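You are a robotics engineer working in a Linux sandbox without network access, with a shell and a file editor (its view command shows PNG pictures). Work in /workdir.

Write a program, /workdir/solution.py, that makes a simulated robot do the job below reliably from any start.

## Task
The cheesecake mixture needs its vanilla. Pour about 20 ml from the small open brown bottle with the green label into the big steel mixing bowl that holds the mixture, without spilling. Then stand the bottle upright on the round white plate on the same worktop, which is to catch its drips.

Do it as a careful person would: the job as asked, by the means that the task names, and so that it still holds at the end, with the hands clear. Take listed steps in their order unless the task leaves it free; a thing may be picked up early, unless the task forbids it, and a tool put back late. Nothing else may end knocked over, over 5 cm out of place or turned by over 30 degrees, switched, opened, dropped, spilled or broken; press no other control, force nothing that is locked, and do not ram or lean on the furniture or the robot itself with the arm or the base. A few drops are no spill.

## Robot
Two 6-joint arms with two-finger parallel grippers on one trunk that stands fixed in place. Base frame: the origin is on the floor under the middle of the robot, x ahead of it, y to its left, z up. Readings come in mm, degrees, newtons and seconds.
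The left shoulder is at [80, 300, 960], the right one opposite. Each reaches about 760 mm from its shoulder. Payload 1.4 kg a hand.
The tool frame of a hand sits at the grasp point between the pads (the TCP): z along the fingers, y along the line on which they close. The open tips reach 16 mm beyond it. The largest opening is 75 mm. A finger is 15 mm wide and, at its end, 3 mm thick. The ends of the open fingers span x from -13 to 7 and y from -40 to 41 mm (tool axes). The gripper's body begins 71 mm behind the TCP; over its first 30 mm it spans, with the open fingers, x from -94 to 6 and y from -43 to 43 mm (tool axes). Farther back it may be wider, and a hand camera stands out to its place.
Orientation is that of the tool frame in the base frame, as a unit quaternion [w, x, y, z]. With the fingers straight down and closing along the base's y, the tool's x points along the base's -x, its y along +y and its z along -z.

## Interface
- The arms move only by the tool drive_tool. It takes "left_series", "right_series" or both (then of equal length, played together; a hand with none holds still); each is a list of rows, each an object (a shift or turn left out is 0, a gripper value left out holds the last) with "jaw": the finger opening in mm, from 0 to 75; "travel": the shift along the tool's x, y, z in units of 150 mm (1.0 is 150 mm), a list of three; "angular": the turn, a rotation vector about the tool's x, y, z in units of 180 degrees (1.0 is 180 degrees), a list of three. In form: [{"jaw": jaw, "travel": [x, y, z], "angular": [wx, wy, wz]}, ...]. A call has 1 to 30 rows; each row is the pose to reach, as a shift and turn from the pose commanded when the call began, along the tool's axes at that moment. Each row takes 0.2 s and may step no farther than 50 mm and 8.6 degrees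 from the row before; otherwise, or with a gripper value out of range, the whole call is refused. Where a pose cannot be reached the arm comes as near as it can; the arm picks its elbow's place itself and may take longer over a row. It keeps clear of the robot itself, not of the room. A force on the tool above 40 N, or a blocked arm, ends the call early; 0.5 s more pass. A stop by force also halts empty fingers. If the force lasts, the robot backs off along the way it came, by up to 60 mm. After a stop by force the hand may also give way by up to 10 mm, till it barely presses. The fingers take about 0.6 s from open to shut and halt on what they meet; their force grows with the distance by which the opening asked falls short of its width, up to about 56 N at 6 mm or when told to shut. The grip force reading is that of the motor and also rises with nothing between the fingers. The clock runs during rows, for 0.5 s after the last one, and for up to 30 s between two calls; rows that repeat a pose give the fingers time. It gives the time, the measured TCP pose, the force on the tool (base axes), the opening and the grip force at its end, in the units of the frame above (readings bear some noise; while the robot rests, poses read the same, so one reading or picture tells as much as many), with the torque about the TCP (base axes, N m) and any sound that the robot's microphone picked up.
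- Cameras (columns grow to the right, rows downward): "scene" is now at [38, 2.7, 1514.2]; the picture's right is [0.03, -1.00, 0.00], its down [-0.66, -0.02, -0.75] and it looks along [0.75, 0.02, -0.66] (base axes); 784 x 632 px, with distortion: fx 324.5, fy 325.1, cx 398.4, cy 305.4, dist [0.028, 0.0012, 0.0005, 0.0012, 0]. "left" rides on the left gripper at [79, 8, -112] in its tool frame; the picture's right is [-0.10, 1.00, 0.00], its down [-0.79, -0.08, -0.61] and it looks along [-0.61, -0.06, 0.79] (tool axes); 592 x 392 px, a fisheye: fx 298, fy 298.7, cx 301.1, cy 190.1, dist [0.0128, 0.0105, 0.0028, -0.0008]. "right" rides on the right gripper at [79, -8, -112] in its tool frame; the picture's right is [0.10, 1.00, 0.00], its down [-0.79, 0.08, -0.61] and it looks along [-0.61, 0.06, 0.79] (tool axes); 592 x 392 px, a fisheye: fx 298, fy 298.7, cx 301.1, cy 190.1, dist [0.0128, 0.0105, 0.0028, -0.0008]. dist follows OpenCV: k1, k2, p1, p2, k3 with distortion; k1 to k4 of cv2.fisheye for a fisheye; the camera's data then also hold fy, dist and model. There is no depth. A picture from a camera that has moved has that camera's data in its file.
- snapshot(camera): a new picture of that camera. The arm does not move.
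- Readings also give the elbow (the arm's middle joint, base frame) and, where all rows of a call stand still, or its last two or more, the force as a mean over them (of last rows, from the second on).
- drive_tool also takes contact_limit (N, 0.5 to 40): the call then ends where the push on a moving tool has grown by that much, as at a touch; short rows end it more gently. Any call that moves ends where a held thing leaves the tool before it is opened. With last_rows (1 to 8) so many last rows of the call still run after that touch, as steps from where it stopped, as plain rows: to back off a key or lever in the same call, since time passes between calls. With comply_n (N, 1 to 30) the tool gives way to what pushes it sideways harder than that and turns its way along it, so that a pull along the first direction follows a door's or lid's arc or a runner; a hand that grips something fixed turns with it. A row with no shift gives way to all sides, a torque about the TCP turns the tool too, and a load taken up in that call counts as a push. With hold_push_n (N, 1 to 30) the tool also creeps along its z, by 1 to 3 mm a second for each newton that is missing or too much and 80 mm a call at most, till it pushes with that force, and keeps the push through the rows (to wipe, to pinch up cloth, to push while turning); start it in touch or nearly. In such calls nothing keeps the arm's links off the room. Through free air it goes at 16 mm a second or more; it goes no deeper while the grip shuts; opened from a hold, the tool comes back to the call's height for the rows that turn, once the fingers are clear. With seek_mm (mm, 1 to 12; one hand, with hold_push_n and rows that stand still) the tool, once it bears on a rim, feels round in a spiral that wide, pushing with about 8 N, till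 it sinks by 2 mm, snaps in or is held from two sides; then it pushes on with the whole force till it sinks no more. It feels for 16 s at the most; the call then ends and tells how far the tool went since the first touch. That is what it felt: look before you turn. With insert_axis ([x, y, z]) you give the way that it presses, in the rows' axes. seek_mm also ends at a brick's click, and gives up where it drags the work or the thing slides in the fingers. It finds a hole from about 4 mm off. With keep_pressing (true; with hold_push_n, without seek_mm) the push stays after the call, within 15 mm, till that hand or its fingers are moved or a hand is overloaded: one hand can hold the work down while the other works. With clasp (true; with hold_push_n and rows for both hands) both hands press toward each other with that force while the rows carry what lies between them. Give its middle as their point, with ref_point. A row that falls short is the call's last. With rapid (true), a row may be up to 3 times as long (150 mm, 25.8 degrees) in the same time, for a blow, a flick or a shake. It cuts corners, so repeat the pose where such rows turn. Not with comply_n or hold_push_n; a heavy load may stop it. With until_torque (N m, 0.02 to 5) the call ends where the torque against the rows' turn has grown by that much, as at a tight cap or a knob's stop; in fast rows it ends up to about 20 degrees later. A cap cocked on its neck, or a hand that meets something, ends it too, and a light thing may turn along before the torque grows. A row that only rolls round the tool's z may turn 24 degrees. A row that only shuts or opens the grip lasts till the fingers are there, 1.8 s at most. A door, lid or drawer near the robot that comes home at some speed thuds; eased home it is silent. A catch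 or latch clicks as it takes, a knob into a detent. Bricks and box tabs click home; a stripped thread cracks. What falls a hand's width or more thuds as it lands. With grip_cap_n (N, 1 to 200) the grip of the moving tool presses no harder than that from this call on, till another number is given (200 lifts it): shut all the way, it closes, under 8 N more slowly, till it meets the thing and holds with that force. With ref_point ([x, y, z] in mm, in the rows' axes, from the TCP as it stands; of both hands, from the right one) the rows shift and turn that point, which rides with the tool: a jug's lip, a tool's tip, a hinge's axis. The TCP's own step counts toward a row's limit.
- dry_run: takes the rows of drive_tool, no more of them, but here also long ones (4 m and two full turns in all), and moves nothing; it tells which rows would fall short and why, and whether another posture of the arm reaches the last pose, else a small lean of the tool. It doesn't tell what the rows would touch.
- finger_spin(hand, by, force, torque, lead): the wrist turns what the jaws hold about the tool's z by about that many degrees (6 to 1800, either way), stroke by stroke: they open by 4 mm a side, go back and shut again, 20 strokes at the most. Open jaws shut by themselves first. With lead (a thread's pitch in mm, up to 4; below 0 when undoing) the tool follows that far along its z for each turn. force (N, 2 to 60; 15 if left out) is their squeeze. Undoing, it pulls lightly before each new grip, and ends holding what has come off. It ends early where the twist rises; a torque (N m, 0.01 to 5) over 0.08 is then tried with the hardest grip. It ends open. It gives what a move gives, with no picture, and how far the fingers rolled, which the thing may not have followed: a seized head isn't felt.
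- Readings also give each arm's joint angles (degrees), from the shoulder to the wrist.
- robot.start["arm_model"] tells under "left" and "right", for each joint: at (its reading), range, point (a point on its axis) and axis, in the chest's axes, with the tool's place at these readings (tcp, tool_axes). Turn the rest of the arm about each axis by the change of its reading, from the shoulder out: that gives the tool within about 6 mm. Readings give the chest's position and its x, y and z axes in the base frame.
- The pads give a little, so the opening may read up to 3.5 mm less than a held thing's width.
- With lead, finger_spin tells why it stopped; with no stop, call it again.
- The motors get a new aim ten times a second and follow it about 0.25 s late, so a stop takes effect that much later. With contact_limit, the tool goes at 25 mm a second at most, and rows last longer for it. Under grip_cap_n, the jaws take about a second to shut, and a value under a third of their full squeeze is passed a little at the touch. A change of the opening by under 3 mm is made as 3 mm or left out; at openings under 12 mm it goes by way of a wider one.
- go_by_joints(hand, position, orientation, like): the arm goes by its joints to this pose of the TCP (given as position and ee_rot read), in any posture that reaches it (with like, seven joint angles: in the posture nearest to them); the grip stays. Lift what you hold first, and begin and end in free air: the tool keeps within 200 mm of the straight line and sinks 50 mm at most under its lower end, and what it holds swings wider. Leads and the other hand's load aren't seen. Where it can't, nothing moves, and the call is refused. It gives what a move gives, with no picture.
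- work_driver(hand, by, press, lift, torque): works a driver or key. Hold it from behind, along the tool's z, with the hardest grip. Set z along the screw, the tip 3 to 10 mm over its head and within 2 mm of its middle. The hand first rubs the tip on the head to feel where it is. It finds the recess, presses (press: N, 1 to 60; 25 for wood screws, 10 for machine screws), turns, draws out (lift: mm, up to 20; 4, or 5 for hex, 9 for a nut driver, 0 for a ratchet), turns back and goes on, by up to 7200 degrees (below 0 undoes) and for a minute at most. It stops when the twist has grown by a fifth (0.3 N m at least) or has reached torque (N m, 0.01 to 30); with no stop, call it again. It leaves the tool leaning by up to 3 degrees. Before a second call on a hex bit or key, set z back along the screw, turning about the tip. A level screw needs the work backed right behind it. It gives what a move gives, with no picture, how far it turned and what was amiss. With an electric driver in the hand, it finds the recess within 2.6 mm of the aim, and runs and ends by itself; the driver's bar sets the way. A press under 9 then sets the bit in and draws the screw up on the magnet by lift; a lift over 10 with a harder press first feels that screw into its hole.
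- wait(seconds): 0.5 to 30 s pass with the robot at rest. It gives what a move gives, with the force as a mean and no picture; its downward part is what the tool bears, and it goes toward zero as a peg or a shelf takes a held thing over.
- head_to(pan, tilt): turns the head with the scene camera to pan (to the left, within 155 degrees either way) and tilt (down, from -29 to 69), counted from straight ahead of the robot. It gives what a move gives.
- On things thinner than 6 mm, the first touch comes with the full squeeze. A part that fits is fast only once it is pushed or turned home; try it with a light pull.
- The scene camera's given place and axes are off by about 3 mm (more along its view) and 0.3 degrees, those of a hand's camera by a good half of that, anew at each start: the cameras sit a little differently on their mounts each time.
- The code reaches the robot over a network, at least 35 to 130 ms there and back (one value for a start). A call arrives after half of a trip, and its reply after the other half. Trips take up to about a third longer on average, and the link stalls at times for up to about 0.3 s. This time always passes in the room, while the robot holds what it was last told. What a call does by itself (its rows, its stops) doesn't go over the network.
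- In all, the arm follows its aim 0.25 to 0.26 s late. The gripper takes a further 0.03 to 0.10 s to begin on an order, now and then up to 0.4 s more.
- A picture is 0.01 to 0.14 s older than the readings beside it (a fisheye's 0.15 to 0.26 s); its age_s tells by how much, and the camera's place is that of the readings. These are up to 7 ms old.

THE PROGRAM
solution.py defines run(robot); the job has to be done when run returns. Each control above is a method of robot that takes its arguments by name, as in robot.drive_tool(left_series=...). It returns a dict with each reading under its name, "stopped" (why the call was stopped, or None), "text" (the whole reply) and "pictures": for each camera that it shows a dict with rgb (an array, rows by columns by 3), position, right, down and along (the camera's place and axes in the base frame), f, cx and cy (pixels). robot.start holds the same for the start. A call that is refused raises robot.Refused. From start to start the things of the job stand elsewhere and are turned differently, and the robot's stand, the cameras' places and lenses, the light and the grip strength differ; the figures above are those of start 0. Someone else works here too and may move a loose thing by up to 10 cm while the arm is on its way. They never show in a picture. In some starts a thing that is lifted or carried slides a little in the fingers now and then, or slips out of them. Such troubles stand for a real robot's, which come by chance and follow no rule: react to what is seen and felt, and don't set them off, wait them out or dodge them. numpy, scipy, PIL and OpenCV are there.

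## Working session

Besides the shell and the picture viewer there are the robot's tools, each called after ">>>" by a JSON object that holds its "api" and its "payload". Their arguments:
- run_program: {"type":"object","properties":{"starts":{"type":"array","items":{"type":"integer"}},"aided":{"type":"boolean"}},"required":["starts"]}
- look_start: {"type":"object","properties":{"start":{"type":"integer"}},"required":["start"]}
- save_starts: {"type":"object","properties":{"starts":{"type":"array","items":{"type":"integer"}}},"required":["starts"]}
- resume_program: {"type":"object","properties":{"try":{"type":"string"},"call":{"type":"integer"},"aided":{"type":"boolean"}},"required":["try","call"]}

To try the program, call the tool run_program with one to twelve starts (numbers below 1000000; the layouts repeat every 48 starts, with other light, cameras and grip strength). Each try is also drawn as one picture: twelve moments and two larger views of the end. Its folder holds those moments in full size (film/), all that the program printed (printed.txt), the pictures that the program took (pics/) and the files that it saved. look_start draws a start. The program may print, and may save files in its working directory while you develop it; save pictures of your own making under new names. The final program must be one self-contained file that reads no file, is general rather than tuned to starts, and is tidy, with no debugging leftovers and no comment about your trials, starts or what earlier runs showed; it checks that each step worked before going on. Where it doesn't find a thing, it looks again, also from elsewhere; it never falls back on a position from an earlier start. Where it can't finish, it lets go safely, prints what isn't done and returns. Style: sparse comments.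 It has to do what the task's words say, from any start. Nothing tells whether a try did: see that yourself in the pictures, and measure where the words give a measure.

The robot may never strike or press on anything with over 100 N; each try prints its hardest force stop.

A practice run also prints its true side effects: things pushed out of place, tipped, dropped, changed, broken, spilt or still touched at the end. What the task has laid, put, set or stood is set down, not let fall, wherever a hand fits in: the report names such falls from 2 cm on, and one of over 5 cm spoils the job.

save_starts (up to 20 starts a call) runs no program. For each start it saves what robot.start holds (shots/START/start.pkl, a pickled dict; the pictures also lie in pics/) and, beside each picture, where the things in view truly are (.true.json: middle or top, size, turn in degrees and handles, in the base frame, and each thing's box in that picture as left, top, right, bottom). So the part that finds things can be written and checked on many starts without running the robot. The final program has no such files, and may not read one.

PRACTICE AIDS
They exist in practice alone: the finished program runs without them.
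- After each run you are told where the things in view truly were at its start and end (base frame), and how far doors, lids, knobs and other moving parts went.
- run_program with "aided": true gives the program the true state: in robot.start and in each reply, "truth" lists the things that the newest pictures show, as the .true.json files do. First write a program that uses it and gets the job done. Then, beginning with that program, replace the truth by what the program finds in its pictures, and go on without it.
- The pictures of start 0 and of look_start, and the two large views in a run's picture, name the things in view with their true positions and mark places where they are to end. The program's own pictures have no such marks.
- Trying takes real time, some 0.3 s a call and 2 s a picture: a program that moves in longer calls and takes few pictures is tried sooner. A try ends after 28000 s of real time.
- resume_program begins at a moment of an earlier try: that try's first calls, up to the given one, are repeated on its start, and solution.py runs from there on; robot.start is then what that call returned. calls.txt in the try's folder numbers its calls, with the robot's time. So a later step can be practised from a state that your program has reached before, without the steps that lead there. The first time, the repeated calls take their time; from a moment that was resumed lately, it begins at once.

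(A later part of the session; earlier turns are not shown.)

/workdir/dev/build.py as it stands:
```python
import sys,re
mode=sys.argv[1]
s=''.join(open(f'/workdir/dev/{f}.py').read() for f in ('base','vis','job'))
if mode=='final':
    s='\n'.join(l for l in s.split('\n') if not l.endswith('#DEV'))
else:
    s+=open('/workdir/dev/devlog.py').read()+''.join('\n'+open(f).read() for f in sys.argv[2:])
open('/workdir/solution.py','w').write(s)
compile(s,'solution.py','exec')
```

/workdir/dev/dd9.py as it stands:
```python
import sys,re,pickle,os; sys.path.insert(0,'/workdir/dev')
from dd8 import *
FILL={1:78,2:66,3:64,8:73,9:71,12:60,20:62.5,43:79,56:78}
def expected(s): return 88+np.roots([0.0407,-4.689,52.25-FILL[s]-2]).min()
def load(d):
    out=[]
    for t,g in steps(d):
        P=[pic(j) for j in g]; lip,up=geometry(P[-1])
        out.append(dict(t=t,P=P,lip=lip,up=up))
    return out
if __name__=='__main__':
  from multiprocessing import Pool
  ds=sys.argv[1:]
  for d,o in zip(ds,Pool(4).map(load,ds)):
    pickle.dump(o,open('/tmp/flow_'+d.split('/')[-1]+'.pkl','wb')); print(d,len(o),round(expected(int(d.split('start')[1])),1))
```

>>> {"api": "run_program", "payload": {"starts": [132,133,134,135,136,137,138,139,140,141,142,143], "aided": true}}

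```text
start 132: the program ran to its end; ended at 48 s after 25 calls; force stops 0; side effects: vanilla bottle tipped; spilled 70 ml or g; vanilla bottle is still touched; something was spilt; picture: runs/043_start132/film.png
truly, at the start (base frame, mm): vanilla extract bottle middle [487.0, 80.0, 962.0], turned 21.0 degrees; steel mixing bowl middle [649.0, 302.0, 973.0], turned -45.0 degrees; side plate middle [571.0, -95.0, 910.0], turned -159.0 degrees; mixer speed switch middle [368.0, 425.0, 1014.0], slid to -0.0 (shut 0.0, open 21.0); hand mixer middle [428.0, 397.0, 1002.0], turned -26.0 degrees; beater middle [528.0, 329.0, 1057.0], turned 64.0 degrees; beater middle [543.0, 361.0, 1057.0], turned 64.0 degrees; front left ring key middle [643.0, 197.0, 903.0], slid to -0.0 (shut 0.0, open 2.0); back left ring key middle [661.0, 179.0, 903.0], slid to -0.0 (shut 0.0, open 2.0); right pan cupboard door middle [391.0, 357.0, 509.0], turned to 0.0 degrees (shut 0.0, open 92.0); front right ring key middle [680.0, 161.0, 903.0], slid to -0.0 (shut 0.0, open 2.0); bamboo chopping board middle [607.0, 577.0, 911.0], turned -47.0 degrees; top baking drawer middle [764.0, -134.0, 756.0], slid to 0.0 (shut 0.0, open 380.0); back right ring key middle [698.0, 142.0, 903.0], slid to -0.0 (shut 0.0, open 2.0); strawberry middle [582.0, 624.0, 941.0], turned -25.0 degrees; dessert glass middle [378.0, 723.0, 941.0], turned -45.0 degrees
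truly, at the end (base frame, mm): vanilla extract bottle middle [561.0, 10.0, 1206.0], turned -6.0 degrees; steel mixing bowl middle [649.0, 302.0, 973.0], turned -45.0 degrees; side plate middle [571.0, -95.0, 910.0], turned -159.0 degrees; beater middle [528.0, 329.0, 1057.0], turned 64.0 degrees; back right ring key middle [698.0, 142.0, 903.0], slid to -0.0 (shut 0.0, open 2.0); front right ring key middle [680.0, 161.0, 903.0], slid to -0.0 (shut 0.0, open 2.0); hob minus key middle [724.0, 116.0, 903.0], slid to -0.0 (shut 0.0, open 2.0); back left ring key middle [661.0, 179.0, 903.0], slid to -0.0 (shut 0.0, open 2.0); hob plus key middle [744.0, 96.0, 903.0], slid to -0.0 (shut 0.0, open 2.0); front left ring key middle [643.0, 197.0, 903.0], slid to -0.0 (shut 0.0, open 2.0); beater middle [543.0, 361.0, 1057.0], turned 64.0 degrees; hob power key middle [770.0, 70.0, 903.0], slid to -0.0 (shut 0.0, open 2.0); black bottle cap middle [785.0, -78.0, 908.0], turned -45.0 degrees; mixer cord middle [846.0, 187.0, 909.0]
truly, parts that move: mixer speed switch slides from 0 (shut) to 21 (open) mm: -0 at the start, -0 to -0 on the way, -0 at the end; front left ring key slides from 0 (shut) to 2 (open) mm: -0 at the start, -0 to -0 on the way, -0 at the end; back left ring key slides from 0 (shut) to 2 (open) mm: -0 at the start, -0 to -0 on the way, -0 at the end; right pan cupboard door turns from 0 (shut) to 92 (open) degrees: 0 at the start, 0 to 0 on the way, 0 at the end; front right ring key slides from 0 (shut) to 2 (open) mm: -0 at the start, -0 to -0 on the way, -0 at the end; top baking drawer slides from 0 (shut) to 380 (open) mm: 0 at the start, 0 to 0 on the way, 0 at the end; back right ring key slides from 0 (shut) to 2 (open) mm: -0 at the start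, -0 to -0 on the way, -0 at the end; hob minus key slides from 0 (shut) to 2 (open) mm: -0 at the start, -0 to -0 on the way, -0 at the end
The vanilla is poured and the bottle stands on the plate.

start 133: the program ran to its end; ended at 48 s after 23 calls; force stops 0; side effects: vanilla bottle tipped; spilled 60 ml or g; vanilla bottle is still touched; something was spilt; picture: runs/043_start133/film.png
truly, at the start (base frame, mm): vanilla extract bottle middle [513.0, -33.0, 962.0], turned 127.0 degrees; steel mixing bowl middle [685.0, 266.0, 973.0], turned -45.0 degrees; side plate middle [653.0, -169.0, 910.0], turned 121.0 degrees; hand mixer middle [463.0, 361.0, 1002.0], turned -26.0 degrees; beater middle [563.0, 294.0, 1057.0], turned 64.0 degrees; beater middle [579.0, 326.0, 1057.0], turned 64.0 degrees; front left ring key middle [678.0, 162.0, 903.0], slid to -0.0 (shut 0.0, open 2.0); back left ring key middle [697.0, 144.0, 903.0], slid to -0.0 (shut 0.0, open 2.0); front right ring key middle [715.0, 125.0, 903.0], slid to -0.0 (shut 0.0, open 2.0); back right ring key middle [733.0, 107.0, 903.0], slid to -0.0 (shut 0.0, open 2.0); right pan cupboard door middle [427.0, 321.0, 509.0], turned to 0.0 degrees (shut 0.0, open 92.0); hob minus key middle [759.0, 81.0, 903.0], slid to -0.0 (shut 0.0, open 2.0); bamboo chopping board middle [642.0, 542.0, 911.0], turned -47.0 degrees; hob plus key middle [779.0, 61.0, 903.0], slid to -0.0 (shut 0.0, open 2.0); strawberry middle [617.0, 589.0, 941.0], turned -25.0 degrees; top baking drawer middle [799.0, -170.0, 756.0], slid to 0.0 (shut 0.0, open 380.0)
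truly, at the end (base frame, mm): vanilla extract bottle middle [608.0, -40.0, 1195.0], turned -139.0 degrees; steel mixing bowl middle [685.0, 266.0, 973.0], turned -45.0 degrees; side plate middle [653.0, -169.0, 910.0], turned 121.0 degrees; back right ring key middle [733.0, 107.0, 903.0], slid to -0.0 (shut 0.0, open 2.0); hob minus key middle [759.0, 81.0, 903.0], slid to -0.0 (shut 0.0, open 2.0); beater middle [563.0, 294.0, 1057.0], turned 64.0 degrees; front right ring key middle [715.0, 125.0, 903.0], slid to -0.0 (shut 0.0, open 2.0); hob plus key middle [779.0, 61.0, 903.0], slid to -0.0 (shut 0.0, open 2.0); back left ring key middle [697.0, 144.0, 903.0], slid to -0.0 (shut 0.0, open 2.0); hob power key middle [805.0, 35.0, 903.0], slid to -0.0 (shut 0.0, open 2.0); black bottle cap middle [820.0, -113.0, 908.0], turned -45.0 degrees; front left ring key middle [678.0, 162.0, 903.0], slid to -0.0 (shut 0.0, open 2.0); beater middle [579.0, 326.0, 1057.0], turned 64.0 degrees; mixer cord middle [881.0, 151.0, 909.0]
truly, parts that move: front left ring key slides from 0 (shut) to 2 (open) mm: -0 at the start, -0 to -0 on the way, -0 at the end; back left ring key slides from 0 (shut) to 2 (open) mm: -0 at the start, -0 to -0 on the way, -0 at the end; front right ring key slides from 0 (shut) to 2 (open) mm: -0 at the start, -0 to -0 on the way, -0 at the end; back right ring key slides from 0 (shut) to 2 (open) mm: -0 at the start, -0 to -0 on the way, -0 at the end; right pan cupboard door turns from 0 (shut) to 92 (open) degrees: 0 at the start, 0 to 0 on the way, 0 at the end; hob minus key slides from 0 (shut) to 2 (open) mm: -0 at the start, -0 to -0 on the way, -0 at the end; hob plus key slides from 0 (shut) to 2 (open) mm: -0 at the start, -0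 to -0 on the way, -0 at the end; top baking drawer slides from 0 (shut) to 380 (open) mm: 0 at the start, 0 to 0 on the way, 0 at the end
The vanilla is poured and the bottle stands on the plate.

start 134: the program ran to its end; ended at 50 s after 25 calls; force stops 0; side effects: vanilla bottle tipped; spilled 77 ml or g; vanilla bottle is still touched; something was spilt; picture: runs/043_start134/film.png
truly, at the start (base frame, mm): vanilla extract bottle middle [578.0, 8.0, 962.0], turned 77.0 degrees; steel mixing bowl middle [685.0, 266.0, 973.0], turned -45.0 degrees; side plate middle [699.0, -231.0, 910.0], turned 5.0 degrees; hand mixer middle [463.0, 361.0, 1002.0], turned -26.0 degrees; beater middle [563.0, 294.0, 1057.0], turned 64.0 degrees; beater middle [579.0, 326.0, 1057.0], turned 64.0 degrees; front left ring key middle [678.0, 162.0, 903.0], slid to -0.0 (shut 0.0, open 2.0); back left ring key middle [697.0, 144.0, 903.0], slid to -0.0 (shut 0.0, open 2.0); front right ring key middle [715.0, 125.0, 903.0], slid to -0.0 (shut 0.0, open 2.0); back right ring key middle [733.0, 107.0, 903.0], slid to -0.0 (shut 0.0, open 2.0); right pan cupboard door middle [427.0, 321.0, 509.0], turned to 0.0 degrees (shut 0.0, open 92.0); hob minus key middle [759.0, 81.0, 903.0], slid to -0.0 (shut 0.0, open 2.0); bamboo chopping board middle [642.0, 542.0, 911.0], turned -47.0 degrees; hob plus key middle [779.0, 61.0, 903.0], slid to -0.0 (shut 0.0, open 2.0); strawberry middle [617.0, 589.0, 941.0], turned -25.0 degrees; top baking drawer middle [799.0, -170.0, 756.0], slid to 0.0 (shut 0.0, open 380.0)
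truly, at the end (base frame, mm): vanilla extract bottle middle [588.0, -34.0, 1209.0], turned -67.0 degrees; steel mixing bowl middle [685.0, 266.0, 973.0], turned -45.0 degrees; side plate middle [699.0, -231.0, 910.0], turned 5.0 degrees; beater middle [563.0, 294.0, 1057.0], turned 64.0 degrees; back right ring key middle [733.0, 107.0, 903.0], slid to -0.0 (shut 0.0, open 2.0); front right ring key middle [715.0, 125.0, 903.0], slid to -0.0 (shut 0.0, open 2.0); hob minus key middle [759.0, 81.0, 903.0], slid to -0.0 (shut 0.0, open 2.0); back left ring key middle [697.0, 144.0, 903.0], slid to -0.0 (shut 0.0, open 2.0); hob plus key middle [779.0, 61.0, 903.0], slid to -0.0 (shut 0.0, open 2.0); front left ring key middle [678.0, 162.0, 903.0], slid to -0.0 (shut 0.0, open 2.0); hob power key middle [805.0, 35.0, 903.0], slid to -0.0 (shut 0.0, open 2.0); black bottle cap middle [820.0, -113.0, 908.0], turned -45.0 degrees; beater middle [579.0, 326.0, 1057.0], turned 64.0 degrees
truly, parts that move: front left ring key slides from 0 (shut) to 2 (open) mm: -0 at the start, -0 to -0 on the way, -0 at the end; back left ring key slides from 0 (shut) to 2 (open) mm: -0 at the start, -0 to -0 on the way, -0 at the end; front right ring key slides from 0 (shut) to 2 (open) mm: -0 at the start, -0 to -0 on the way, -0 at the end; back right ring key slides from 0 (shut) to 2 (open) mm: -0 at the start, -0 to -0 on the way, -0 at the end; right pan cupboard door turns from 0 (shut) to 92 (open) degrees: 0 at the start, 0 to 0 on the way, 0 at the end; hob minus key slides from 0 (shut) to 2 (open) mm: -0 at the start, -0 to -0 on the way, -0 at the end; hob plus key slides from 0 (shut) to 2 (open) mm: -0 at the start, -0 to -0 on the way, -0 at the end; top baking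 drawer slides from 0 (shut) to 380 (open) mm: 0 at the start, 0 to 0 on the way, 0 at the end
The vanilla is poured and the bottle stands on the plate.

start 135: the program ran to its end; ended at 50 s after 25 calls; force stops 0; side effects: vanilla bottle tipped; spilled 60 ml or g; vanilla bottle is still touched; something was spilt; picture: runs/043_start135/film.png
truly, at the start (base frame, mm): vanilla extract bottle middle [552.0, 93.0, 962.0], turned -118.0 degrees; steel mixing bowl middle [685.0, 266.0, 973.0], turned -45.0 degrees; side plate middle [670.0, -194.0, 910.0], turned 49.0 degrees; hand mixer middle [463.0, 361.0, 1002.0], turned -26.0 degrees; beater middle [563.0, 294.0, 1057.0], turned 64.0 degrees; beater middle [579.0, 326.0, 1057.0], turned 64.0 degrees; front left ring key middle [678.0, 162.0, 903.0], slid to -0.0 (shut 0.0, open 2.0); back left ring key middle [697.0, 144.0, 903.0], slid to -0.0 (shut 0.0, open 2.0); front right ring key middle [715.0, 125.0, 903.0], slid to -0.0 (shut 0.0, open 2.0); right pan cupboard door middle [427.0, 321.0, 509.0], turned to 0.0 degrees (shut 0.0, open 92.0); bamboo chopping board middle [642.0, 542.0, 911.0], turned -47.0 degrees; strawberry middle [617.0, 589.0, 941.0], turned -25.0 degrees; top baking drawer middle [799.0, -170.0, 756.0], slid to 0.0 (shut 0.0, open 380.0)
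truly, at the end (base frame, mm): vanilla extract bottle middle [581.0, -44.0, 1204.0], turned 158.0 degrees; steel mixing bowl middle [685.0, 266.0, 973.0], turned -45.0 degrees; side plate middle [670.0, -194.0, 910.0], turned 49.0 degrees; beater middle [563.0, 294.0, 1057.0], turned 64.0 degrees; back right ring key middle [733.0, 107.0, 903.0], slid to -0.0 (shut 0.0, open 2.0); front right ring key middle [715.0, 125.0, 903.0], slid to -0.0 (shut 0.0, open 2.0); hob minus key middle [759.0, 81.0, 903.0], slid to -0.0 (shut 0.0, open 2.0); back left ring key middle [697.0, 144.0, 903.0], slid to -0.0 (shut 0.0, open 2.0); hob plus key middle [779.0, 61.0, 903.0], slid to -0.0 (shut 0.0, open 2.0); front left ring key middle [678.0, 162.0, 903.0], slid to -0.0 (shut 0.0, open 2.0); black bottle cap middle [820.0, -113.0, 908.0], turned -45.0 degrees; hob power key middle [805.0, 35.0, 903.0], slid to -0.0 (shut 0.0, open 2.0); beater middle [579.0, 326.0, 1057.0], turned 64.0 degrees
truly, parts that move: front left ring key slides from 0 (shut) to 2 (open) mm: -0 at the start, -0 to -0 on the way, -0 at the end; back left ring key slides from 0 (shut) to 2 (open) mm: -0 at the start, -0 to -0 on the way, -0 at the end; front right ring key slides from 0 (shut) to 2 (open) mm: -0 at the start, -0 to -0 on the way, -0 at the end; right pan cupboard door turns from 0 (shut) to 92 (open) degrees: 0 at the start, 0 to 0 on the way, 0 at the end; top baking drawer slides from 0 (shut) to 380 (open) mm: 0 at the start, 0 to 0 on the way, 0 at the end; back right ring key slides from 0 (shut) to 2 (open) mm: -0 at the start, -0 to -0 on the way, -0 at the end; hob minus key slides from 0 (shut) to 2 (open) mm: -0 at the start, -0 to -0 on the way, -0 at the end; hob plus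 key slides from 0 (shut) to 2 (open) mm: -0 at the start, -0 to -0 on the way, -0 at the end
The vanilla is poured and the bottle stands on the plate.

start 136: the program ran to its end; ended at 75 s after 46 calls; force stops 0; side effects: vanilla bottle tipped; spilled 59 ml or g; vanilla bottle is still touched; something was spilt; picture: runs/043_start136/film.png
truly, at the start (base frame, mm): vanilla extract bottle middle [540.0, 33.0, 962.0], turned 35.0 degrees; steel mixing bowl middle [649.0, 302.0, 973.0], turned -45.0 degrees; side plate middle [610.0, -141.0, 910.0], turned -158.0 degrees; mixer speed switch middle [368.0, 425.0, 1014.0], slid to -0.0 (shut 0.0, open 21.0); hand mixer middle [428.0, 397.0, 1002.0], turned -26.0 degrees; beater middle [528.0, 329.0, 1057.0], turned 64.0 degrees; beater middle [543.0, 361.0, 1057.0], turned 64.0 degrees; front left ring key middle [643.0, 197.0, 903.0], slid to -0.0 (shut 0.0, open 2.0); back left ring key middle [661.0, 179.0, 903.0], slid to -0.0 (shut 0.0, open 2.0); right pan cupboard door middle [391.0, 357.0, 509.0], turned to 0.0 degrees (shut 0.0, open 92.0); front right ring key middle [680.0, 161.0, 903.0], slid to -0.0 (shut 0.0, open 2.0); bamboo chopping board middle [607.0, 577.0, 911.0], turned -47.0 degrees; back right ring key middle [698.0, 142.0, 903.0], slid to -0.0 (shut 0.0, open 2.0); top baking drawer middle [764.0, -134.0, 756.0], slid to 0.0 (shut 0.0, open 380.0); strawberry middle [582.0, 624.0, 941.0], turned -25.0 degrees; dessert glass middle [378.0, 723.0, 941.0], turned -45.0 degrees
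truly, at the end (base frame, mm): vanilla extract bottle middle [568.0, -6.0, 1196.0], turned -42.0 degrees; steel mixing bowl middle [649.0, 302.0, 973.0], turned -45.0 degrees; side plate middle [610.0, -141.0, 910.0], turned -158.0 degrees; back right ring key middle [698.0, 142.0, 903.0], slid to -0.0 (shut 0.0, open 2.0); beater middle [528.0, 329.0, 1057.0], turned 64.0 degrees; hob minus key middle [724.0, 116.0, 903.0], slid to -0.0 (shut 0.0, open 2.0); front right ring key middle [680.0, 161.0, 903.0], slid to -0.0 (shut 0.0, open 2.0); hob plus key middle [744.0, 96.0, 903.0], slid to -0.0 (shut 0.0, open 2.0); back left ring key middle [661.0, 179.0, 903.0], slid to -0.0 (shut 0.0, open 2.0); black bottle cap middle [785.0, -78.0, 908.0], turned -45.0 degrees; hob power key middle [770.0, 70.0, 903.0], slid to -0.0 (shut 0.0, open 2.0); front left ring key middle [643.0, 197.0, 903.0], slid to -0.0 (shut 0.0, open 2.0); beater middle [543.0, 361.0, 1057.0], turned 64.0 degrees; mixer cord middle [846.0, 187.0, 909.0]
truly, parts that move: mixer speed switch slides from 0 (shut) to 21 (open) mm: -0 at the start, -0 to -0 on the way, -0 at the end; front left ring key slides from 0 (shut) to 2 (open) mm: -0 at the start, -0 to -0 on the way, -0 at the end; back left ring key slides from 0 (shut) to 2 (open) mm: -0 at the start, -0 to -0 on the way, -0 at the end; right pan cupboard door turns from 0 (shut) to 92 (open) degrees: 0 at the start, 0 to 0 on the way, 0 at the end; front right ring key slides from 0 (shut) to 2 (open) mm: -0 at the start, -0 to -0 on the way, -0 at the end; back right ring key slides from 0 (shut) to 2 (open) mm: -0 at the start, -0 to -0 on the way, -0 at the end; top baking drawer slides from 0 (shut) to 380 (open) mm: 0 at the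 start, 0 to 0 on the way, 0 at the end; hob minus key slides from 0 (shut) to 2 (open) mm: -0 at the start, -0 to -0 on the way, -0 at the end
the bottle slipped from the fingers; trying again
The vanilla is poured and the bottle stands on the plate.

start 137: the program ran to its end; ended at 50 s after 24 calls; force stops 0; side effects: vanilla bottle tipped; spilled 67 ml or g; vanilla bottle is still touched; something was spilt; picture: runs/043_start137/film.png
truly, at the start (base frame, mm): vanilla extract bottle middle [542.0, 19.0, 962.0], turned -106.0 degrees; steel mixing bowl middle [649.0, 231.0, 973.0], turned -45.0 degrees; side plate middle [571.0, -179.0, 910.0], turned 132.0 degrees; mixer speed switch middle [368.0, 355.0, 1014.0], slid to -0.0 (shut 0.0, open 21.0); hand mixer middle [428.0, 326.0, 1002.0], turned -26.0 degrees; beater middle [528.0, 258.0, 1057.0], turned 64.0 degrees; beater middle [543.0, 291.0, 1057.0], turned 64.0 degrees; front left ring key middle [643.0, 127.0, 903.0], slid to -0.0 (shut 0.0, open 2.0); back left ring key middle [661.0, 108.0, 903.0], slid to -0.0 (shut 0.0, open 2.0); right pan cupboard door middle [391.0, 286.0, 509.0], turned to 0.0 degrees (shut 0.0, open 92.0); top baking drawer middle [764.0, -205.0, 756.0], slid to 0.0 (shut 0.0, open 380.0); bamboo chopping board middle [607.0, 507.0, 911.0], turned -47.0 degrees; front right ring key middle [680.0, 90.0, 903.0], slid to -0.0 (shut 0.0, open 2.0); black bottle cap middle [785.0, -148.0, 908.0], turned -45.0 degrees; dessert glass middle [378.0, 653.0, 941.0], turned -45.0 degrees; strawberry middle [582.0, 554.0, 941.0], turned -25.0 degrees
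truly, at the end (base frame, mm): vanilla extract bottle middle [566.0, -69.0, 1194.0], turned 142.0 degrees; steel mixing bowl middle [649.0, 231.0, 973.0], turned -45.0 degrees; side plate middle [571.0, -179.0, 910.0], turned 132.0 degrees; beater middle [528.0, 258.0, 1057.0], turned 64.0 degrees; back right ring key middle [698.0, 71.0, 903.0], slid to -0.0 (shut 0.0, open 2.0); hob minus key middle [724.0, 45.0, 903.0], slid to -0.0 (shut 0.0, open 2.0); front right ring key middle [680.0, 90.0, 903.0], slid to -0.0 (shut 0.0, open 2.0); hob plus key middle [744.0, 25.0, 903.0], slid to -0.0 (shut 0.0, open 2.0); back left ring key middle [661.0, 108.0, 903.0], slid to -0.0 (shut 0.0, open 2.0); black bottle cap middle [785.0, -148.0, 908.0], turned -45.0 degrees; hob power key middle [770.0, -1.0, 903.0], slid to -0.0 (shut 0.0, open 2.0); front left ring key middle [643.0, 127.0, 903.0], slid to -0.0 (shut 0.0, open 2.0); beater middle [543.0, 291.0, 1057.0], turned 64.0 degrees
truly, parts that move: mixer speed switch slides from 0 (shut) to 21 (open) mm: -0 at the start, -0 to -0 on the way, -0 at the end; front left ring key slides from 0 (shut) to 2 (open) mm: -0 at the start, -0 to -0 on the way, -0 at the end; back left ring key slides from 0 (shut) to 2 (open) mm: -0 at the start, -0 to -0 on the way, -0 at the end; right pan cupboard door turns from 0 (shut) to 92 (open) degrees: 0 at the start, 0 to 0 on the way, 0 at the end; top baking drawer slides from 0 (shut) to 380 (open) mm: 0 at the start, 0 to 0 on the way, 0 at the end; front right ring key slides from 0 (shut) to 2 (open) mm: -0 at the start, -0 to -0 on the way, -0 at the end; back right ring key slides from 0 (shut) to 2 (open) mm: -0 at the start, -0 to -0 on the way, -0 at the end; hob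 minus key slides from 0 (shut) to 2 (open) mm: -0 at the start, -0 to -0 on the way, -0 at the end
The vanilla is poured and the bottle stands on the plate.

start 138: the program ran to its end; ended at 54 s after 32 calls; force stops 0; side effects: vanilla bottle tipped; spilled 75 ml or g; vanilla bottle is still touched; something was spilt; picture: runs/043_start138/film.png
truly, at the start (base frame, mm): vanilla extract bottle middle [574.0, 10.0, 962.0], turned -128.0 degrees; steel mixing bowl middle [685.0, 266.0, 973.0], turned -45.0 degrees; side plate middle [733.0, -226.0, 910.0], turned 131.0 degrees; hand mixer middle [463.0, 361.0, 1002.0], turned -26.0 degrees; beater middle [563.0, 294.0, 1057.0], turned 64.0 degrees; beater middle [579.0, 326.0, 1057.0], turned 64.0 degrees; front left ring key middle [678.0, 162.0, 903.0], slid to -0.0 (shut 0.0, open 2.0); back left ring key middle [697.0, 144.0, 903.0], slid to -0.0 (shut 0.0, open 2.0); front right ring key middle [715.0, 125.0, 903.0], slid to -0.0 (shut 0.0, open 2.0); back right ring key middle [733.0, 107.0, 903.0], slid to -0.0 (shut 0.0, open 2.0); right pan cupboard door middle [427.0, 321.0, 509.0], turned to 0.0 degrees (shut 0.0, open 92.0); hob minus key middle [759.0, 81.0, 903.0], slid to -0.0 (shut 0.0, open 2.0); bamboo chopping board middle [642.0, 542.0, 911.0], turned -47.0 degrees; hob plus key middle [779.0, 61.0, 903.0], slid to -0.0 (shut 0.0, open 2.0); strawberry middle [617.0, 589.0, 941.0], turned -25.0 degrees; top baking drawer middle [799.0, -170.0, 756.0], slid to 0.0 (shut 0.0, open 380.0)
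truly, at the end (base frame, mm): vanilla extract bottle middle [628.0, -41.0, 1195.0], turned 143.0 degrees; steel mixing bowl middle [685.0, 266.0, 973.0], turned -45.0 degrees; side plate middle [733.0, -226.0, 910.0], turned 131.0 degrees; hob minus key middle [759.0, 81.0, 903.0], slid to -0.0 (shut 0.0, open 2.0); hob plus key middle [779.0, 61.0, 903.0], slid to -0.0 (shut 0.0, open 2.0); back right ring key middle [733.0, 107.0, 903.0], slid to -0.0 (shut 0.0, open 2.0); black bottle cap middle [820.0, -113.0, 908.0], turned -45.0 degrees; front right ring key middle [715.0, 125.0, 903.0], slid to -0.0 (shut 0.0, open 2.0); hob power key middle [805.0, 35.0, 903.0], slid to -0.0 (shut 0.0, open 2.0); back left ring key middle [697.0, 144.0, 903.0], slid to -0.0 (shut 0.0, open 2.0); beater middle [563.0, 294.0, 1057.0], turned 64.0 degrees; front left ring key middle [678.0, 162.0, 903.0], slid to -0.0 (shut 0.0, open 2.0); beater middle [579.0, 326.0, 1057.0], turned 64.0 degrees; mixer cord middle [881.0, 151.0, 909.0]
truly, parts that move: front left ring key slides from 0 (shut) to 2 (open) mm: -0 at the start, -0 to -0 on the way, -0 at the end; back left ring key slides from 0 (shut) to 2 (open) mm: -0 at the start, -0 to -0 on the way, -0 at the end; front right ring key slides from 0 (shut) to 2 (open) mm: -0 at the start, -0 to -0 on the way, -0 at the end; back right ring key slides from 0 (shut) to 2 (open) mm: -0 at the start, -0 to -0 on the way, -0 at the end; right pan cupboard door turns from 0 (shut) to 92 (open) degrees: 0 at the start, 0 to 0 on the way, 0 at the end; hob minus key slides from 0 (shut) to 2 (open) mm: -0 at the start, -0 to -0 on the way, -0 at the end; hob plus key slides from 0 (shut) to 2 (open) mm: -0 at the start, -0 to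 -0 on the way, -0 at the end; top baking drawer slides from 0 (shut) to 380 (open) mm: 0 at the start, 0 to 0 on the way, 0 at the end
The vanilla is poured and the bottle stands on the plate.

start 139: the program ran to its end; ended at 55 s after 30 calls; force stops 0; side effects: vanilla bottle tipped; spilled 60 ml or g; vanilla bottle is still touched; something was spilt; picture: runs/043_start139/film.png
truly, at the start (base frame, mm): vanilla extract bottle middle [667.0, 1.0, 962.0], turned -100.0 degrees; steel mixing bowl middle [685.0, 266.0, 973.0], turned -45.0 degrees; side plate middle [704.0, -246.0, 910.0], turned 30.0 degrees; hand mixer middle [463.0, 361.0, 1002.0], turned -26.0 degrees; beater middle [563.0, 294.0, 1057.0], turned 64.0 degrees; beater middle [579.0, 326.0, 1057.0], turned 64.0 degrees; right pan cupboard door middle [427.0, 321.0, 509.0], turned to 0.0 degrees (shut 0.0, open 92.0); hob minus key middle [759.0, 81.0, 903.0], slid to -0.0 (shut 0.0, open 2.0); bamboo chopping board middle [642.0, 542.0, 911.0], turned -47.0 degrees; hob plus key middle [779.0, 61.0, 903.0], slid to -0.0 (shut 0.0, open 2.0); strawberry middle [617.0, 589.0, 941.0], turned -25.0 degrees; top baking drawer middle [799.0, -170.0, 756.0], slid to 0.0 (shut 0.0, open 380.0)
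truly, at the end (base frame, mm): vanilla extract bottle middle [619.0, -35.0, 1184.0], turned 106.0 degrees; steel mixing bowl middle [685.0, 266.0, 973.0], turned -45.0 degrees; side plate middle [704.0, -246.0, 910.0], turned 30.0 degrees; hob minus key middle [759.0, 81.0, 903.0], slid to -0.0 (shut 0.0, open 2.0); back right ring key middle [733.0, 107.0, 903.0], slid to -0.0 (shut 0.0, open 2.0); hob plus key middle [779.0, 61.0, 903.0], slid to -0.0 (shut 0.0, open 2.0); front right ring key middle [715.0, 125.0, 903.0], slid to -0.0 (shut 0.0, open 2.0); hob power key middle [805.0, 35.0, 903.0], slid to -0.0 (shut 0.0, open 2.0); black bottle cap middle [820.0, -113.0, 908.0], turned -45.0 degrees; back left ring key middle [697.0, 144.0, 903.0], slid to -0.0 (shut 0.0, open 2.0); beater middle [563.0, 294.0, 1057.0], turned 64.0 degrees; front left ring key middle [678.0, 162.0, 903.0], slid to -0.0 (shut 0.0, open 2.0); beater middle [579.0, 326.0, 1057.0], turned 64.0 degrees; mixer cord middle [881.0, 151.0, 909.0]
truly, parts that move: right pan cupboard door turns from 0 (shut) to 92 (open) degrees: 0 at the start, 0 to 0 on the way, 0 at the end; hob minus key slides from 0 (shut) to 2 (open) mm: -0 at the start, -0 to -0 on the way, -0 at the end; hob plus key slides from 0 (shut) to 2 (open) mm: -0 at the start, -0 to -0 on the way, -0 at the end; top baking drawer slides from 0 (shut) to 380 (open) mm: 0 at the start, 0 to 0 on the way, 0 at the end; front left ring key slides from 0 (shut) to 2 (open) mm: -0 at the start, -0 to -0 on the way, -0 at the end; back left ring key slides from 0 (shut) to 2 (open) mm: -0 at the start, -0 to -0 on the way, -0 at the end; front right ring key slides from 0 (shut) to 2 (open) mm: -0 at the start, -0 to -0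 on the way, -0 at the end; back right ring key slides from 0 (shut) to 2 (open) mm: -0 at the start, -0 to -0 on the way, -0 at the end
The vanilla is poured and the bottle stands on the plate.

start 140: the program ran to its end; ended at 73 s after 46 calls; force stops 0; side effects: vanilla bottle tipped; spilled 66 ml or g; vanilla bottle is still touched; something was spilt; picture: runs/043_start140/film.png
truly, at the start (base frame, mm): vanilla extract bottle middle [520.0, 108.0, 962.0], turned -161.0 degrees; steel mixing bowl middle [649.0, 302.0, 973.0], turned -45.0 degrees; side plate middle [629.0, -132.0, 910.0], turned 118.0 degrees; mixer speed switch middle [368.0, 425.0, 1014.0], slid to -0.0 (shut 0.0, open 21.0); hand mixer middle [428.0, 397.0, 1002.0], turned -26.0 degrees; beater middle [528.0, 329.0, 1057.0], turned 64.0 degrees; beater middle [543.0, 361.0, 1057.0], turned 64.0 degrees; front left ring key middle [643.0, 197.0, 903.0], slid to -0.0 (shut 0.0, open 2.0); right pan cupboard door middle [391.0, 357.0, 509.0], turned to 0.0 degrees (shut 0.0, open 92.0); bamboo chopping board middle [607.0, 577.0, 911.0], turned -47.0 degrees; top baking drawer middle [764.0, -134.0, 756.0], slid to 0.0 (shut 0.0, open 380.0); strawberry middle [582.0, 624.0, 941.0], turned -25.0 degrees; dessert glass middle [378.0, 723.0, 941.0], turned -45.0 degrees
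truly, at the end (base frame, mm): vanilla extract bottle middle [545.0, -6.0, 1202.0], turned 174.0 degrees; steel mixing bowl middle [649.0, 302.0, 973.0], turned -45.0 degrees; side plate middle [629.0, -132.0, 910.0], turned 118.0 degrees; beater middle [528.0, 329.0, 1057.0], turned 64.0 degrees; back right ring key middle [698.0, 142.0, 903.0], slid to -0.0 (shut 0.0, open 2.0); front right ring key middle [680.0, 161.0, 903.0], slid to -0.0 (shut 0.0, open 2.0); hob minus key middle [724.0, 116.0, 903.0], slid to -0.0 (shut 0.0, open 2.0); back left ring key middle [661.0, 179.0, 903.0], slid to -0.0 (shut 0.0, open 2.0); hob plus key middle [744.0, 96.0, 903.0], slid to -0.0 (shut 0.0, open 2.0); front left ring key middle [643.0, 197.0, 903.0], slid to -0.0 (shut 0.0, open 2.0); hob power key middle [770.0, 70.0, 903.0], slid to -0.0 (shut 0.0, open 2.0); black bottle cap middle [785.0, -78.0, 908.0], turned -45.0 degrees; beater middle [543.0, 361.0, 1057.0], turned 64.0 degrees
truly, parts that move: mixer speed switch slides from 0 (shut) to 21 (open) mm: -0 at the start, -0 to -0 on the way, -0 at the end; front left ring key slides from 0 (shut) to 2 (open) mm: -0 at the start, -0 to -0 on the way, -0 at the end; right pan cupboard door turns from 0 (shut) to 92 (open) degrees: 0 at the start, 0 to 0 on the way, 0 at the end; top baking drawer slides from 0 (shut) to 380 (open) mm: 0 at the start, 0 to 0 on the way, 0 at the end; back left ring key slides from 0 (shut) to 2 (open) mm: -0 at the start, -0 to -0 on the way, -0 at the end; front right ring key slides from 0 (shut) to 2 (open) mm: -0 at the start, -0 to -0 on the way, -0 at the end; back right ring key slides from 0 (shut) to 2 (open) mm: -0 at the start, -0 to -0 on the way, -0 at the end; hob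 minus key slides from 0 (shut) to 2 (open) mm: -0 at the start, -0 to -0 on the way, -0 at the end
the bottle slipped from the fingers; trying again
The vanilla is poured and the bottle stands on the plate.

start 141: the program ran to its end; ended at 51 s after 26 calls; force stops 0; side effects: vanilla bottle tipped; spilled 73 ml or g; vanilla bottle is still touched; something was spilt; picture: runs/043_start141/film.png
truly, at the start (base frame, mm): vanilla extract bottle middle [513.0, -67.0, 962.0], turned 34.0 degrees; steel mixing bowl middle [685.0, 266.0, 973.0], turned -45.0 degrees; side plate middle [670.0, -190.0, 910.0], turned -24.0 degrees; hand mixer middle [463.0, 361.0, 1002.0], turned -26.0 degrees; beater middle [563.0, 294.0, 1057.0], turned 64.0 degrees; beater middle [579.0, 326.0, 1057.0], turned 64.0 degrees; front left ring key middle [678.0, 162.0, 903.0], slid to -0.0 (shut 0.0, open 2.0); back left ring key middle [697.0, 144.0, 903.0], slid to -0.0 (shut 0.0, open 2.0); front right ring key middle [715.0, 125.0, 903.0], slid to -0.0 (shut 0.0, open 2.0); right pan cupboard door middle [427.0, 321.0, 509.0], turned to 0.0 degrees (shut 0.0, open 92.0); bamboo chopping board middle [642.0, 542.0, 911.0], turned -47.0 degrees; strawberry middle [617.0, 589.0, 941.0], turned -25.0 degrees; top baking drawer middle [799.0, -170.0, 756.0], slid to 0.0 (shut 0.0, open 380.0)
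truly, at the end (base frame, mm): vanilla extract bottle middle [597.0, -43.0, 1203.0], turned -33.0 degrees; steel mixing bowl middle [685.0, 266.0, 973.0], turned -45.0 degrees; side plate middle [670.0, -190.0, 910.0], turned -24.0 degrees; beater middle [563.0, 294.0, 1057.0], turned 64.0 degrees; back right ring key middle [733.0, 107.0, 903.0], slid to -0.0 (shut 0.0, open 2.0); hob minus key middle [759.0, 81.0, 903.0], slid to -0.0 (shut 0.0, open 2.0); front right ring key middle [715.0, 125.0, 903.0], slid to -0.0 (shut 0.0, open 2.0); hob plus key middle [779.0, 61.0, 903.0], slid to -0.0 (shut 0.0, open 2.0); back left ring key middle [697.0, 144.0, 903.0], slid to -0.0 (shut 0.0, open 2.0); black bottle cap middle [820.0, -113.0, 908.0], turned -45.0 degrees; front left ring key middle [678.0, 162.0, 903.0], slid to -0.0 (shut 0.0, open 2.0); hob power key middle [805.0, 35.0, 903.0], slid to -0.0 (shut 0.0, open 2.0); beater middle [579.0, 326.0, 1057.0], turned 64.0 degrees
truly, parts that move: front left ring key slides from 0 (shut) to 2 (open) mm: -0 at the start, -0 to -0 on the way, -0 at the end; back left ring key slides from 0 (shut) to 2 (open) mm: -0 at the start, -0 to -0 on the way, -0 at the end; front right ring key slides from 0 (shut) to 2 (open) mm: -0 at the start, -0 to -0 on the way, -0 at the end; right pan cupboard door turns from 0 (shut) to 92 (open) degrees: 0 at the start, 0 to 0 on the way, 0 at the end; top baking drawer slides from 0 (shut) to 380 (open) mm: 0 at the start, 0 to 0 on the way, 0 at the end; back right ring key slides from 0 (shut) to 2 (open) mm: -0 at the start, -0 to -0 on the way, -0 at the end; hob minus key slides from 0 (shut) to 2 (open) mm: -0 at the start, -0 to -0 on the way, -0 at the end; hob plus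 key slides from 0 (shut) to 2 (open) mm: -0 at the start, -0 to -0 on the way, -0 at the end
The vanilla is poured and the bottle stands on the plate.

start 142: the program ran to its end; ended at 49 s after 26 calls; force stops 0; side effects: vanilla bottle tipped; spilled 79 ml or g; vanilla bottle is still touched; something was spilt; picture: runs/043_start142/film.png
truly, at the start (base frame, mm): vanilla extract bottle middle [573.0, -13.0, 962.0], turned 49.0 degrees; steel mixing bowl middle [685.0, 266.0, 973.0], turned -45.0 degrees; side plate middle [686.0, -199.0, 910.0], turned -30.0 degrees; hand mixer middle [463.0, 361.0, 1002.0], turned -26.0 degrees; beater middle [563.0, 294.0, 1057.0], turned 64.0 degrees; beater middle [579.0, 326.0, 1057.0], turned 64.0 degrees; front left ring key middle [678.0, 162.0, 903.0], slid to -0.0 (shut 0.0, open 2.0); right pan cupboard door middle [427.0, 321.0, 509.0], turned to 0.0 degrees (shut 0.0, open 92.0); bamboo chopping board middle [642.0, 542.0, 911.0], turned -47.0 degrees; hob plus key middle [779.0, 61.0, 903.0], slid to -0.0 (shut 0.0, open 2.0); strawberry middle [617.0, 589.0, 941.0], turned -25.0 degrees; top baking drawer middle [799.0, -170.0, 756.0], slid to 0.0 (shut 0.0, open 380.0)
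truly, at the end (base frame, mm): vanilla extract bottle middle [608.0, -37.0, 1192.0], turned -36.0 degrees; steel mixing bowl middle [685.0, 266.0, 973.0], turned -45.0 degrees; side plate middle [686.0, -199.0, 910.0], turned -30.0 degrees; back right ring key middle [733.0, 107.0, 903.0], slid to -0.0 (shut 0.0, open 2.0); hob minus key middle [759.0, 81.0, 903.0], slid to -0.0 (shut 0.0, open 2.0); beater middle [563.0, 294.0, 1057.0], turned 64.0 degrees; front right ring key middle [715.0, 125.0, 903.0], slid to -0.0 (shut 0.0, open 2.0); hob plus key middle [779.0, 61.0, 903.0], slid to -0.0 (shut 0.0, open 2.0); back left ring key middle [697.0, 144.0, 903.0], slid to -0.0 (shut 0.0, open 2.0); hob power key middle [805.0, 35.0, 903.0], slid to -0.0 (shut 0.0, open 2.0); black bottle cap middle [820.0, -113.0, 908.0], turned -45.0 degrees; front left ring key middle [678.0, 162.0, 903.0], slid to -0.0 (shut 0.0, open 2.0); beater middle [579.0, 326.0, 1057.0], turned 64.0 degrees; mixer cord middle [881.0, 151.0, 909.0]
truly, parts that move: front left ring key slides from 0 (shut) to 2 (open) mm: -0 at the start, -0 to -0 on the way, -0 at the end; right pan cupboard door turns from 0 (shut) to 92 (open) degrees: 0 at the start, 0 to 0 on the way, 0 at the end; hob plus key slides from 0 (shut) to 2 (open) mm: -0 at the start, -0 to -0 on the way, -0 at the end; top baking drawer slides from 0 (shut) to 380 (open) mm: 0 at the start, 0 to 0 on the way, 0 at the end; back left ring key slides from 0 (shut) to 2 (open) mm: -0 at the start, -0 to -0 on the way, -0 at the end; front right ring key slides from 0 (shut) to 2 (open) mm: -0 at the start, -0 to -0 on the way, -0 at the end; back right ring key slides from 0 (shut) to 2 (open) mm: -0 at the start, -0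 to -0 on the way, -0 at the end; hob minus key slides from 0 (shut) to 2 (open) mm: -0 at the start, -0 to -0 on the way, -0 at the end
The vanilla is poured and the bottle stands on the plate.

start 143: the program ran to its end; ended at 73 s after 47 calls; force stops 0; side effects: vanilla bottle tipped; spilled 64 ml or g; vanilla bottle is still touched; something was spilt; picture: runs/043_start143/film.png
truly, at the start (base frame, mm): vanilla extract bottle middle [525.0, 28.0, 962.0], turned -101.0 degrees; steel mixing bowl middle [649.0, 302.0, 973.0], turned -45.0 degrees; side plate middle [658.0, -174.0, 910.0], turned -55.0 degrees; mixer speed switch middle [368.0, 425.0, 1014.0], slid to -0.0 (shut 0.0, open 21.0); hand mixer middle [428.0, 397.0, 1002.0], turned -26.0 degrees; beater middle [528.0, 329.0, 1057.0], turned 64.0 degrees; beater middle [543.0, 361.0, 1057.0], turned 64.0 degrees; front left ring key middle [643.0, 197.0, 903.0], slid to -0.0 (shut 0.0, open 2.0); back left ring key middle [661.0, 179.0, 903.0], slid to -0.0 (shut 0.0, open 2.0); right pan cupboard door middle [391.0, 357.0, 509.0], turned to 0.0 degrees (shut 0.0, open 92.0); front right ring key middle [680.0, 161.0, 903.0], slid to -0.0 (shut 0.0, open 2.0); bamboo chopping board middle [607.0, 577.0, 911.0], turned -47.0 degrees; top baking drawer middle [764.0, -134.0, 756.0], slid to 0.0 (shut 0.0, open 380.0); back right ring key middle [698.0, 142.0, 903.0], slid to -0.0 (shut 0.0, open 2.0); strawberry middle [582.0, 624.0, 941.0], turned -25.0 degrees; black bottle cap middle [785.0, -78.0, 908.0], turned -45.0 degrees
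truly, at the end (base frame, mm): vanilla extract bottle middle [551.0, 0.0, 1203.0], turned 108.0 degrees; steel mixing bowl middle [649.0, 302.0, 973.0], turned -45.0 degrees; side plate middle [658.0, -174.0, 910.0], turned -55.0 degrees; beater middle [528.0, 329.0, 1057.0], turned 64.0 degrees; back right ring key middle [698.0, 142.0, 903.0], slid to -0.0 (shut 0.0, open 2.0); front right ring key middle [680.0, 161.0, 903.0], slid to -0.0 (shut 0.0, open 2.0); hob minus key middle [724.0, 116.0, 903.0], slid to -0.0 (shut 0.0, open 2.0); back left ring key middle [661.0, 179.0, 903.0], slid to -0.0 (shut 0.0, open 2.0); hob plus key middle [744.0, 96.0, 903.0], slid to -0.0 (shut 0.0, open 2.0); front left ring key middle [643.0, 197.0, 903.0], slid to -0.0 (shut 0.0, open 2.0); hob power key middle [770.0, 70.0, 903.0], slid to -0.0 (shut 0.0, open 2.0); black bottle cap middle [785.0, -78.0, 908.0], turned -45.0 degrees; beater middle [543.0, 361.0, 1057.0], turned 64.0 degrees
truly, parts that move: mixer speed switch slides from 0 (shut) to 21 (open) mm: -0 at the start, -0 to -0 on the way, -0 at the end; front left ring key slides from 0 (shut) to 2 (open) mm: -0 at the start, -0 to -0 on the way, -0 at the end; back left ring key slides from 0 (shut) to 2 (open) mm: -0 at the start, -0 to -0 on the way, -0 at the end; right pan cupboard door turns from 0 (shut) to 92 (open) degrees: 0 at the start, 0 to 0 on the way, 0 at the end; front right ring key slides from 0 (shut) to 2 (open) mm: -0 at the start, -0 to -0 on the way, -0 at the end; top baking drawer slides from 0 (shut) to 380 (open) mm: 0 at the start, 0 to 0 on the way, 0 at the end; back right ring key slides from 0 (shut) to 2 (open) mm: -0 at the start, -0 to -0 on the way, -0 at the end; hob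 minus key slides from 0 (shut) to 2 (open) mm: -0 at the start, -0 to -0 on the way, -0 at the end
the bottle has slid too far in the fingers; trying again
The vanilla is poured and the bottle stands on the plate.
```

```bash
cd /workdir && python3 dev/build.py final && cmp solution.py dev/final_v9.py
cat dev/dd11.py | head -40; ls runs/030_start134/pics | wc -l; ls runs/030_start134/pics | sed -n 1,12p; cat runs/030_start134/pics/$(ls runs/030_start134/pics | grep left.json | sed -n 20p); grep -v snapshot runs/030_start134/calls.txt | sed -n 12,60p | tr '\n' '|'
```

```text
import sys,pickle,glob; sys.path.insert(0,'/workdir/dev')
from dd9 import *
R={}
for f in sorted(glob.glob('/tmp/flow_*.pkl')):
    name=f[10:-4]; e=expected(int(name.split('start')[1]))
    R[name]=[(st['t']-e,streaks(st['P'],st['lip'],st['up'],heading(110))) for st in pickle.load(open(f,'rb'))]
pickle.dump(R,open('/tmp/R.pkl','wb'))
338
000_left.json
000_left.png
000_right.json
000_right.png
000_scene.json
000_scene.png
003_scene.json
003_scene.png
005_left.json
005_left.png
008_left.json
008_left.png
{"position": [538.5, 89.6, 1165.9], "right": [-0.3456, 0.1415, -0.9276], "down": [-0.3352, 0.9048, 0.2628], "along": [0.8765, 0.4018, -0.2652], "f": 298.0, "cx": 301.1, "cy": 190.1, "fy": 298.7, "dist": [0.0128, 0.0105, 0.0028, -0.0008], "model": "fisheye", "age_s": 0.213}22 21.5 s drive_tool|24 25.6 s drive_tool|26 27.5 s drive_tool|27 28.3 s drive_tool|28 29.1 s drive_tool|31 31.0 s drive_tool|32 32.6 s wait|34 33.7 s drive_tool|35 35.3 s wait|37 36.3 s drive_tool|38 37.9 s wait|40 39.0 s drive_tool|41 40.5 s wait|43 41.6 s drive_tool|56 44.2 s drive_tool|69 46.8 s drive_tool|82 49.2 s drive_tool|95 51.8 s drive_tool|108 54.2 s drive_tool|121 56.6 s drive_tool|134 59.0 s drive_tool|147 61.4 s drive_tool|160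 64.0 s drive_tool|173 66.4 s drive_tool|174 67.2 s drive_tool|175 68.0 s drive_tool|176 68.8 s drive_tool|177 69.5 s drive_tool|178 76.1 s wait|179 77.5 s drive_tool|180 80.1 s wait|181 81.3 s drive_tool|182 85.1 s drive_tool|185 87.7 s drive_tool|186 88.9 s drive_tool|187 89.7 s drive_tool|188 90.5 s drive_tool|189 91.3 s drive_tool|190 92.1 s drive_tool|191 92.9 s drive_tool|192 94.3 s drive_tool|193 95.7 s drive_tool|194 97.3 s drive_tool|195 99.7 s drive_tool|197 103.3 s drive_tool|199 105.1 s drive_tool|201 106.6 s drive_tool|203 108.6 s drive_tool|205 110.3 s drive_tool|
```

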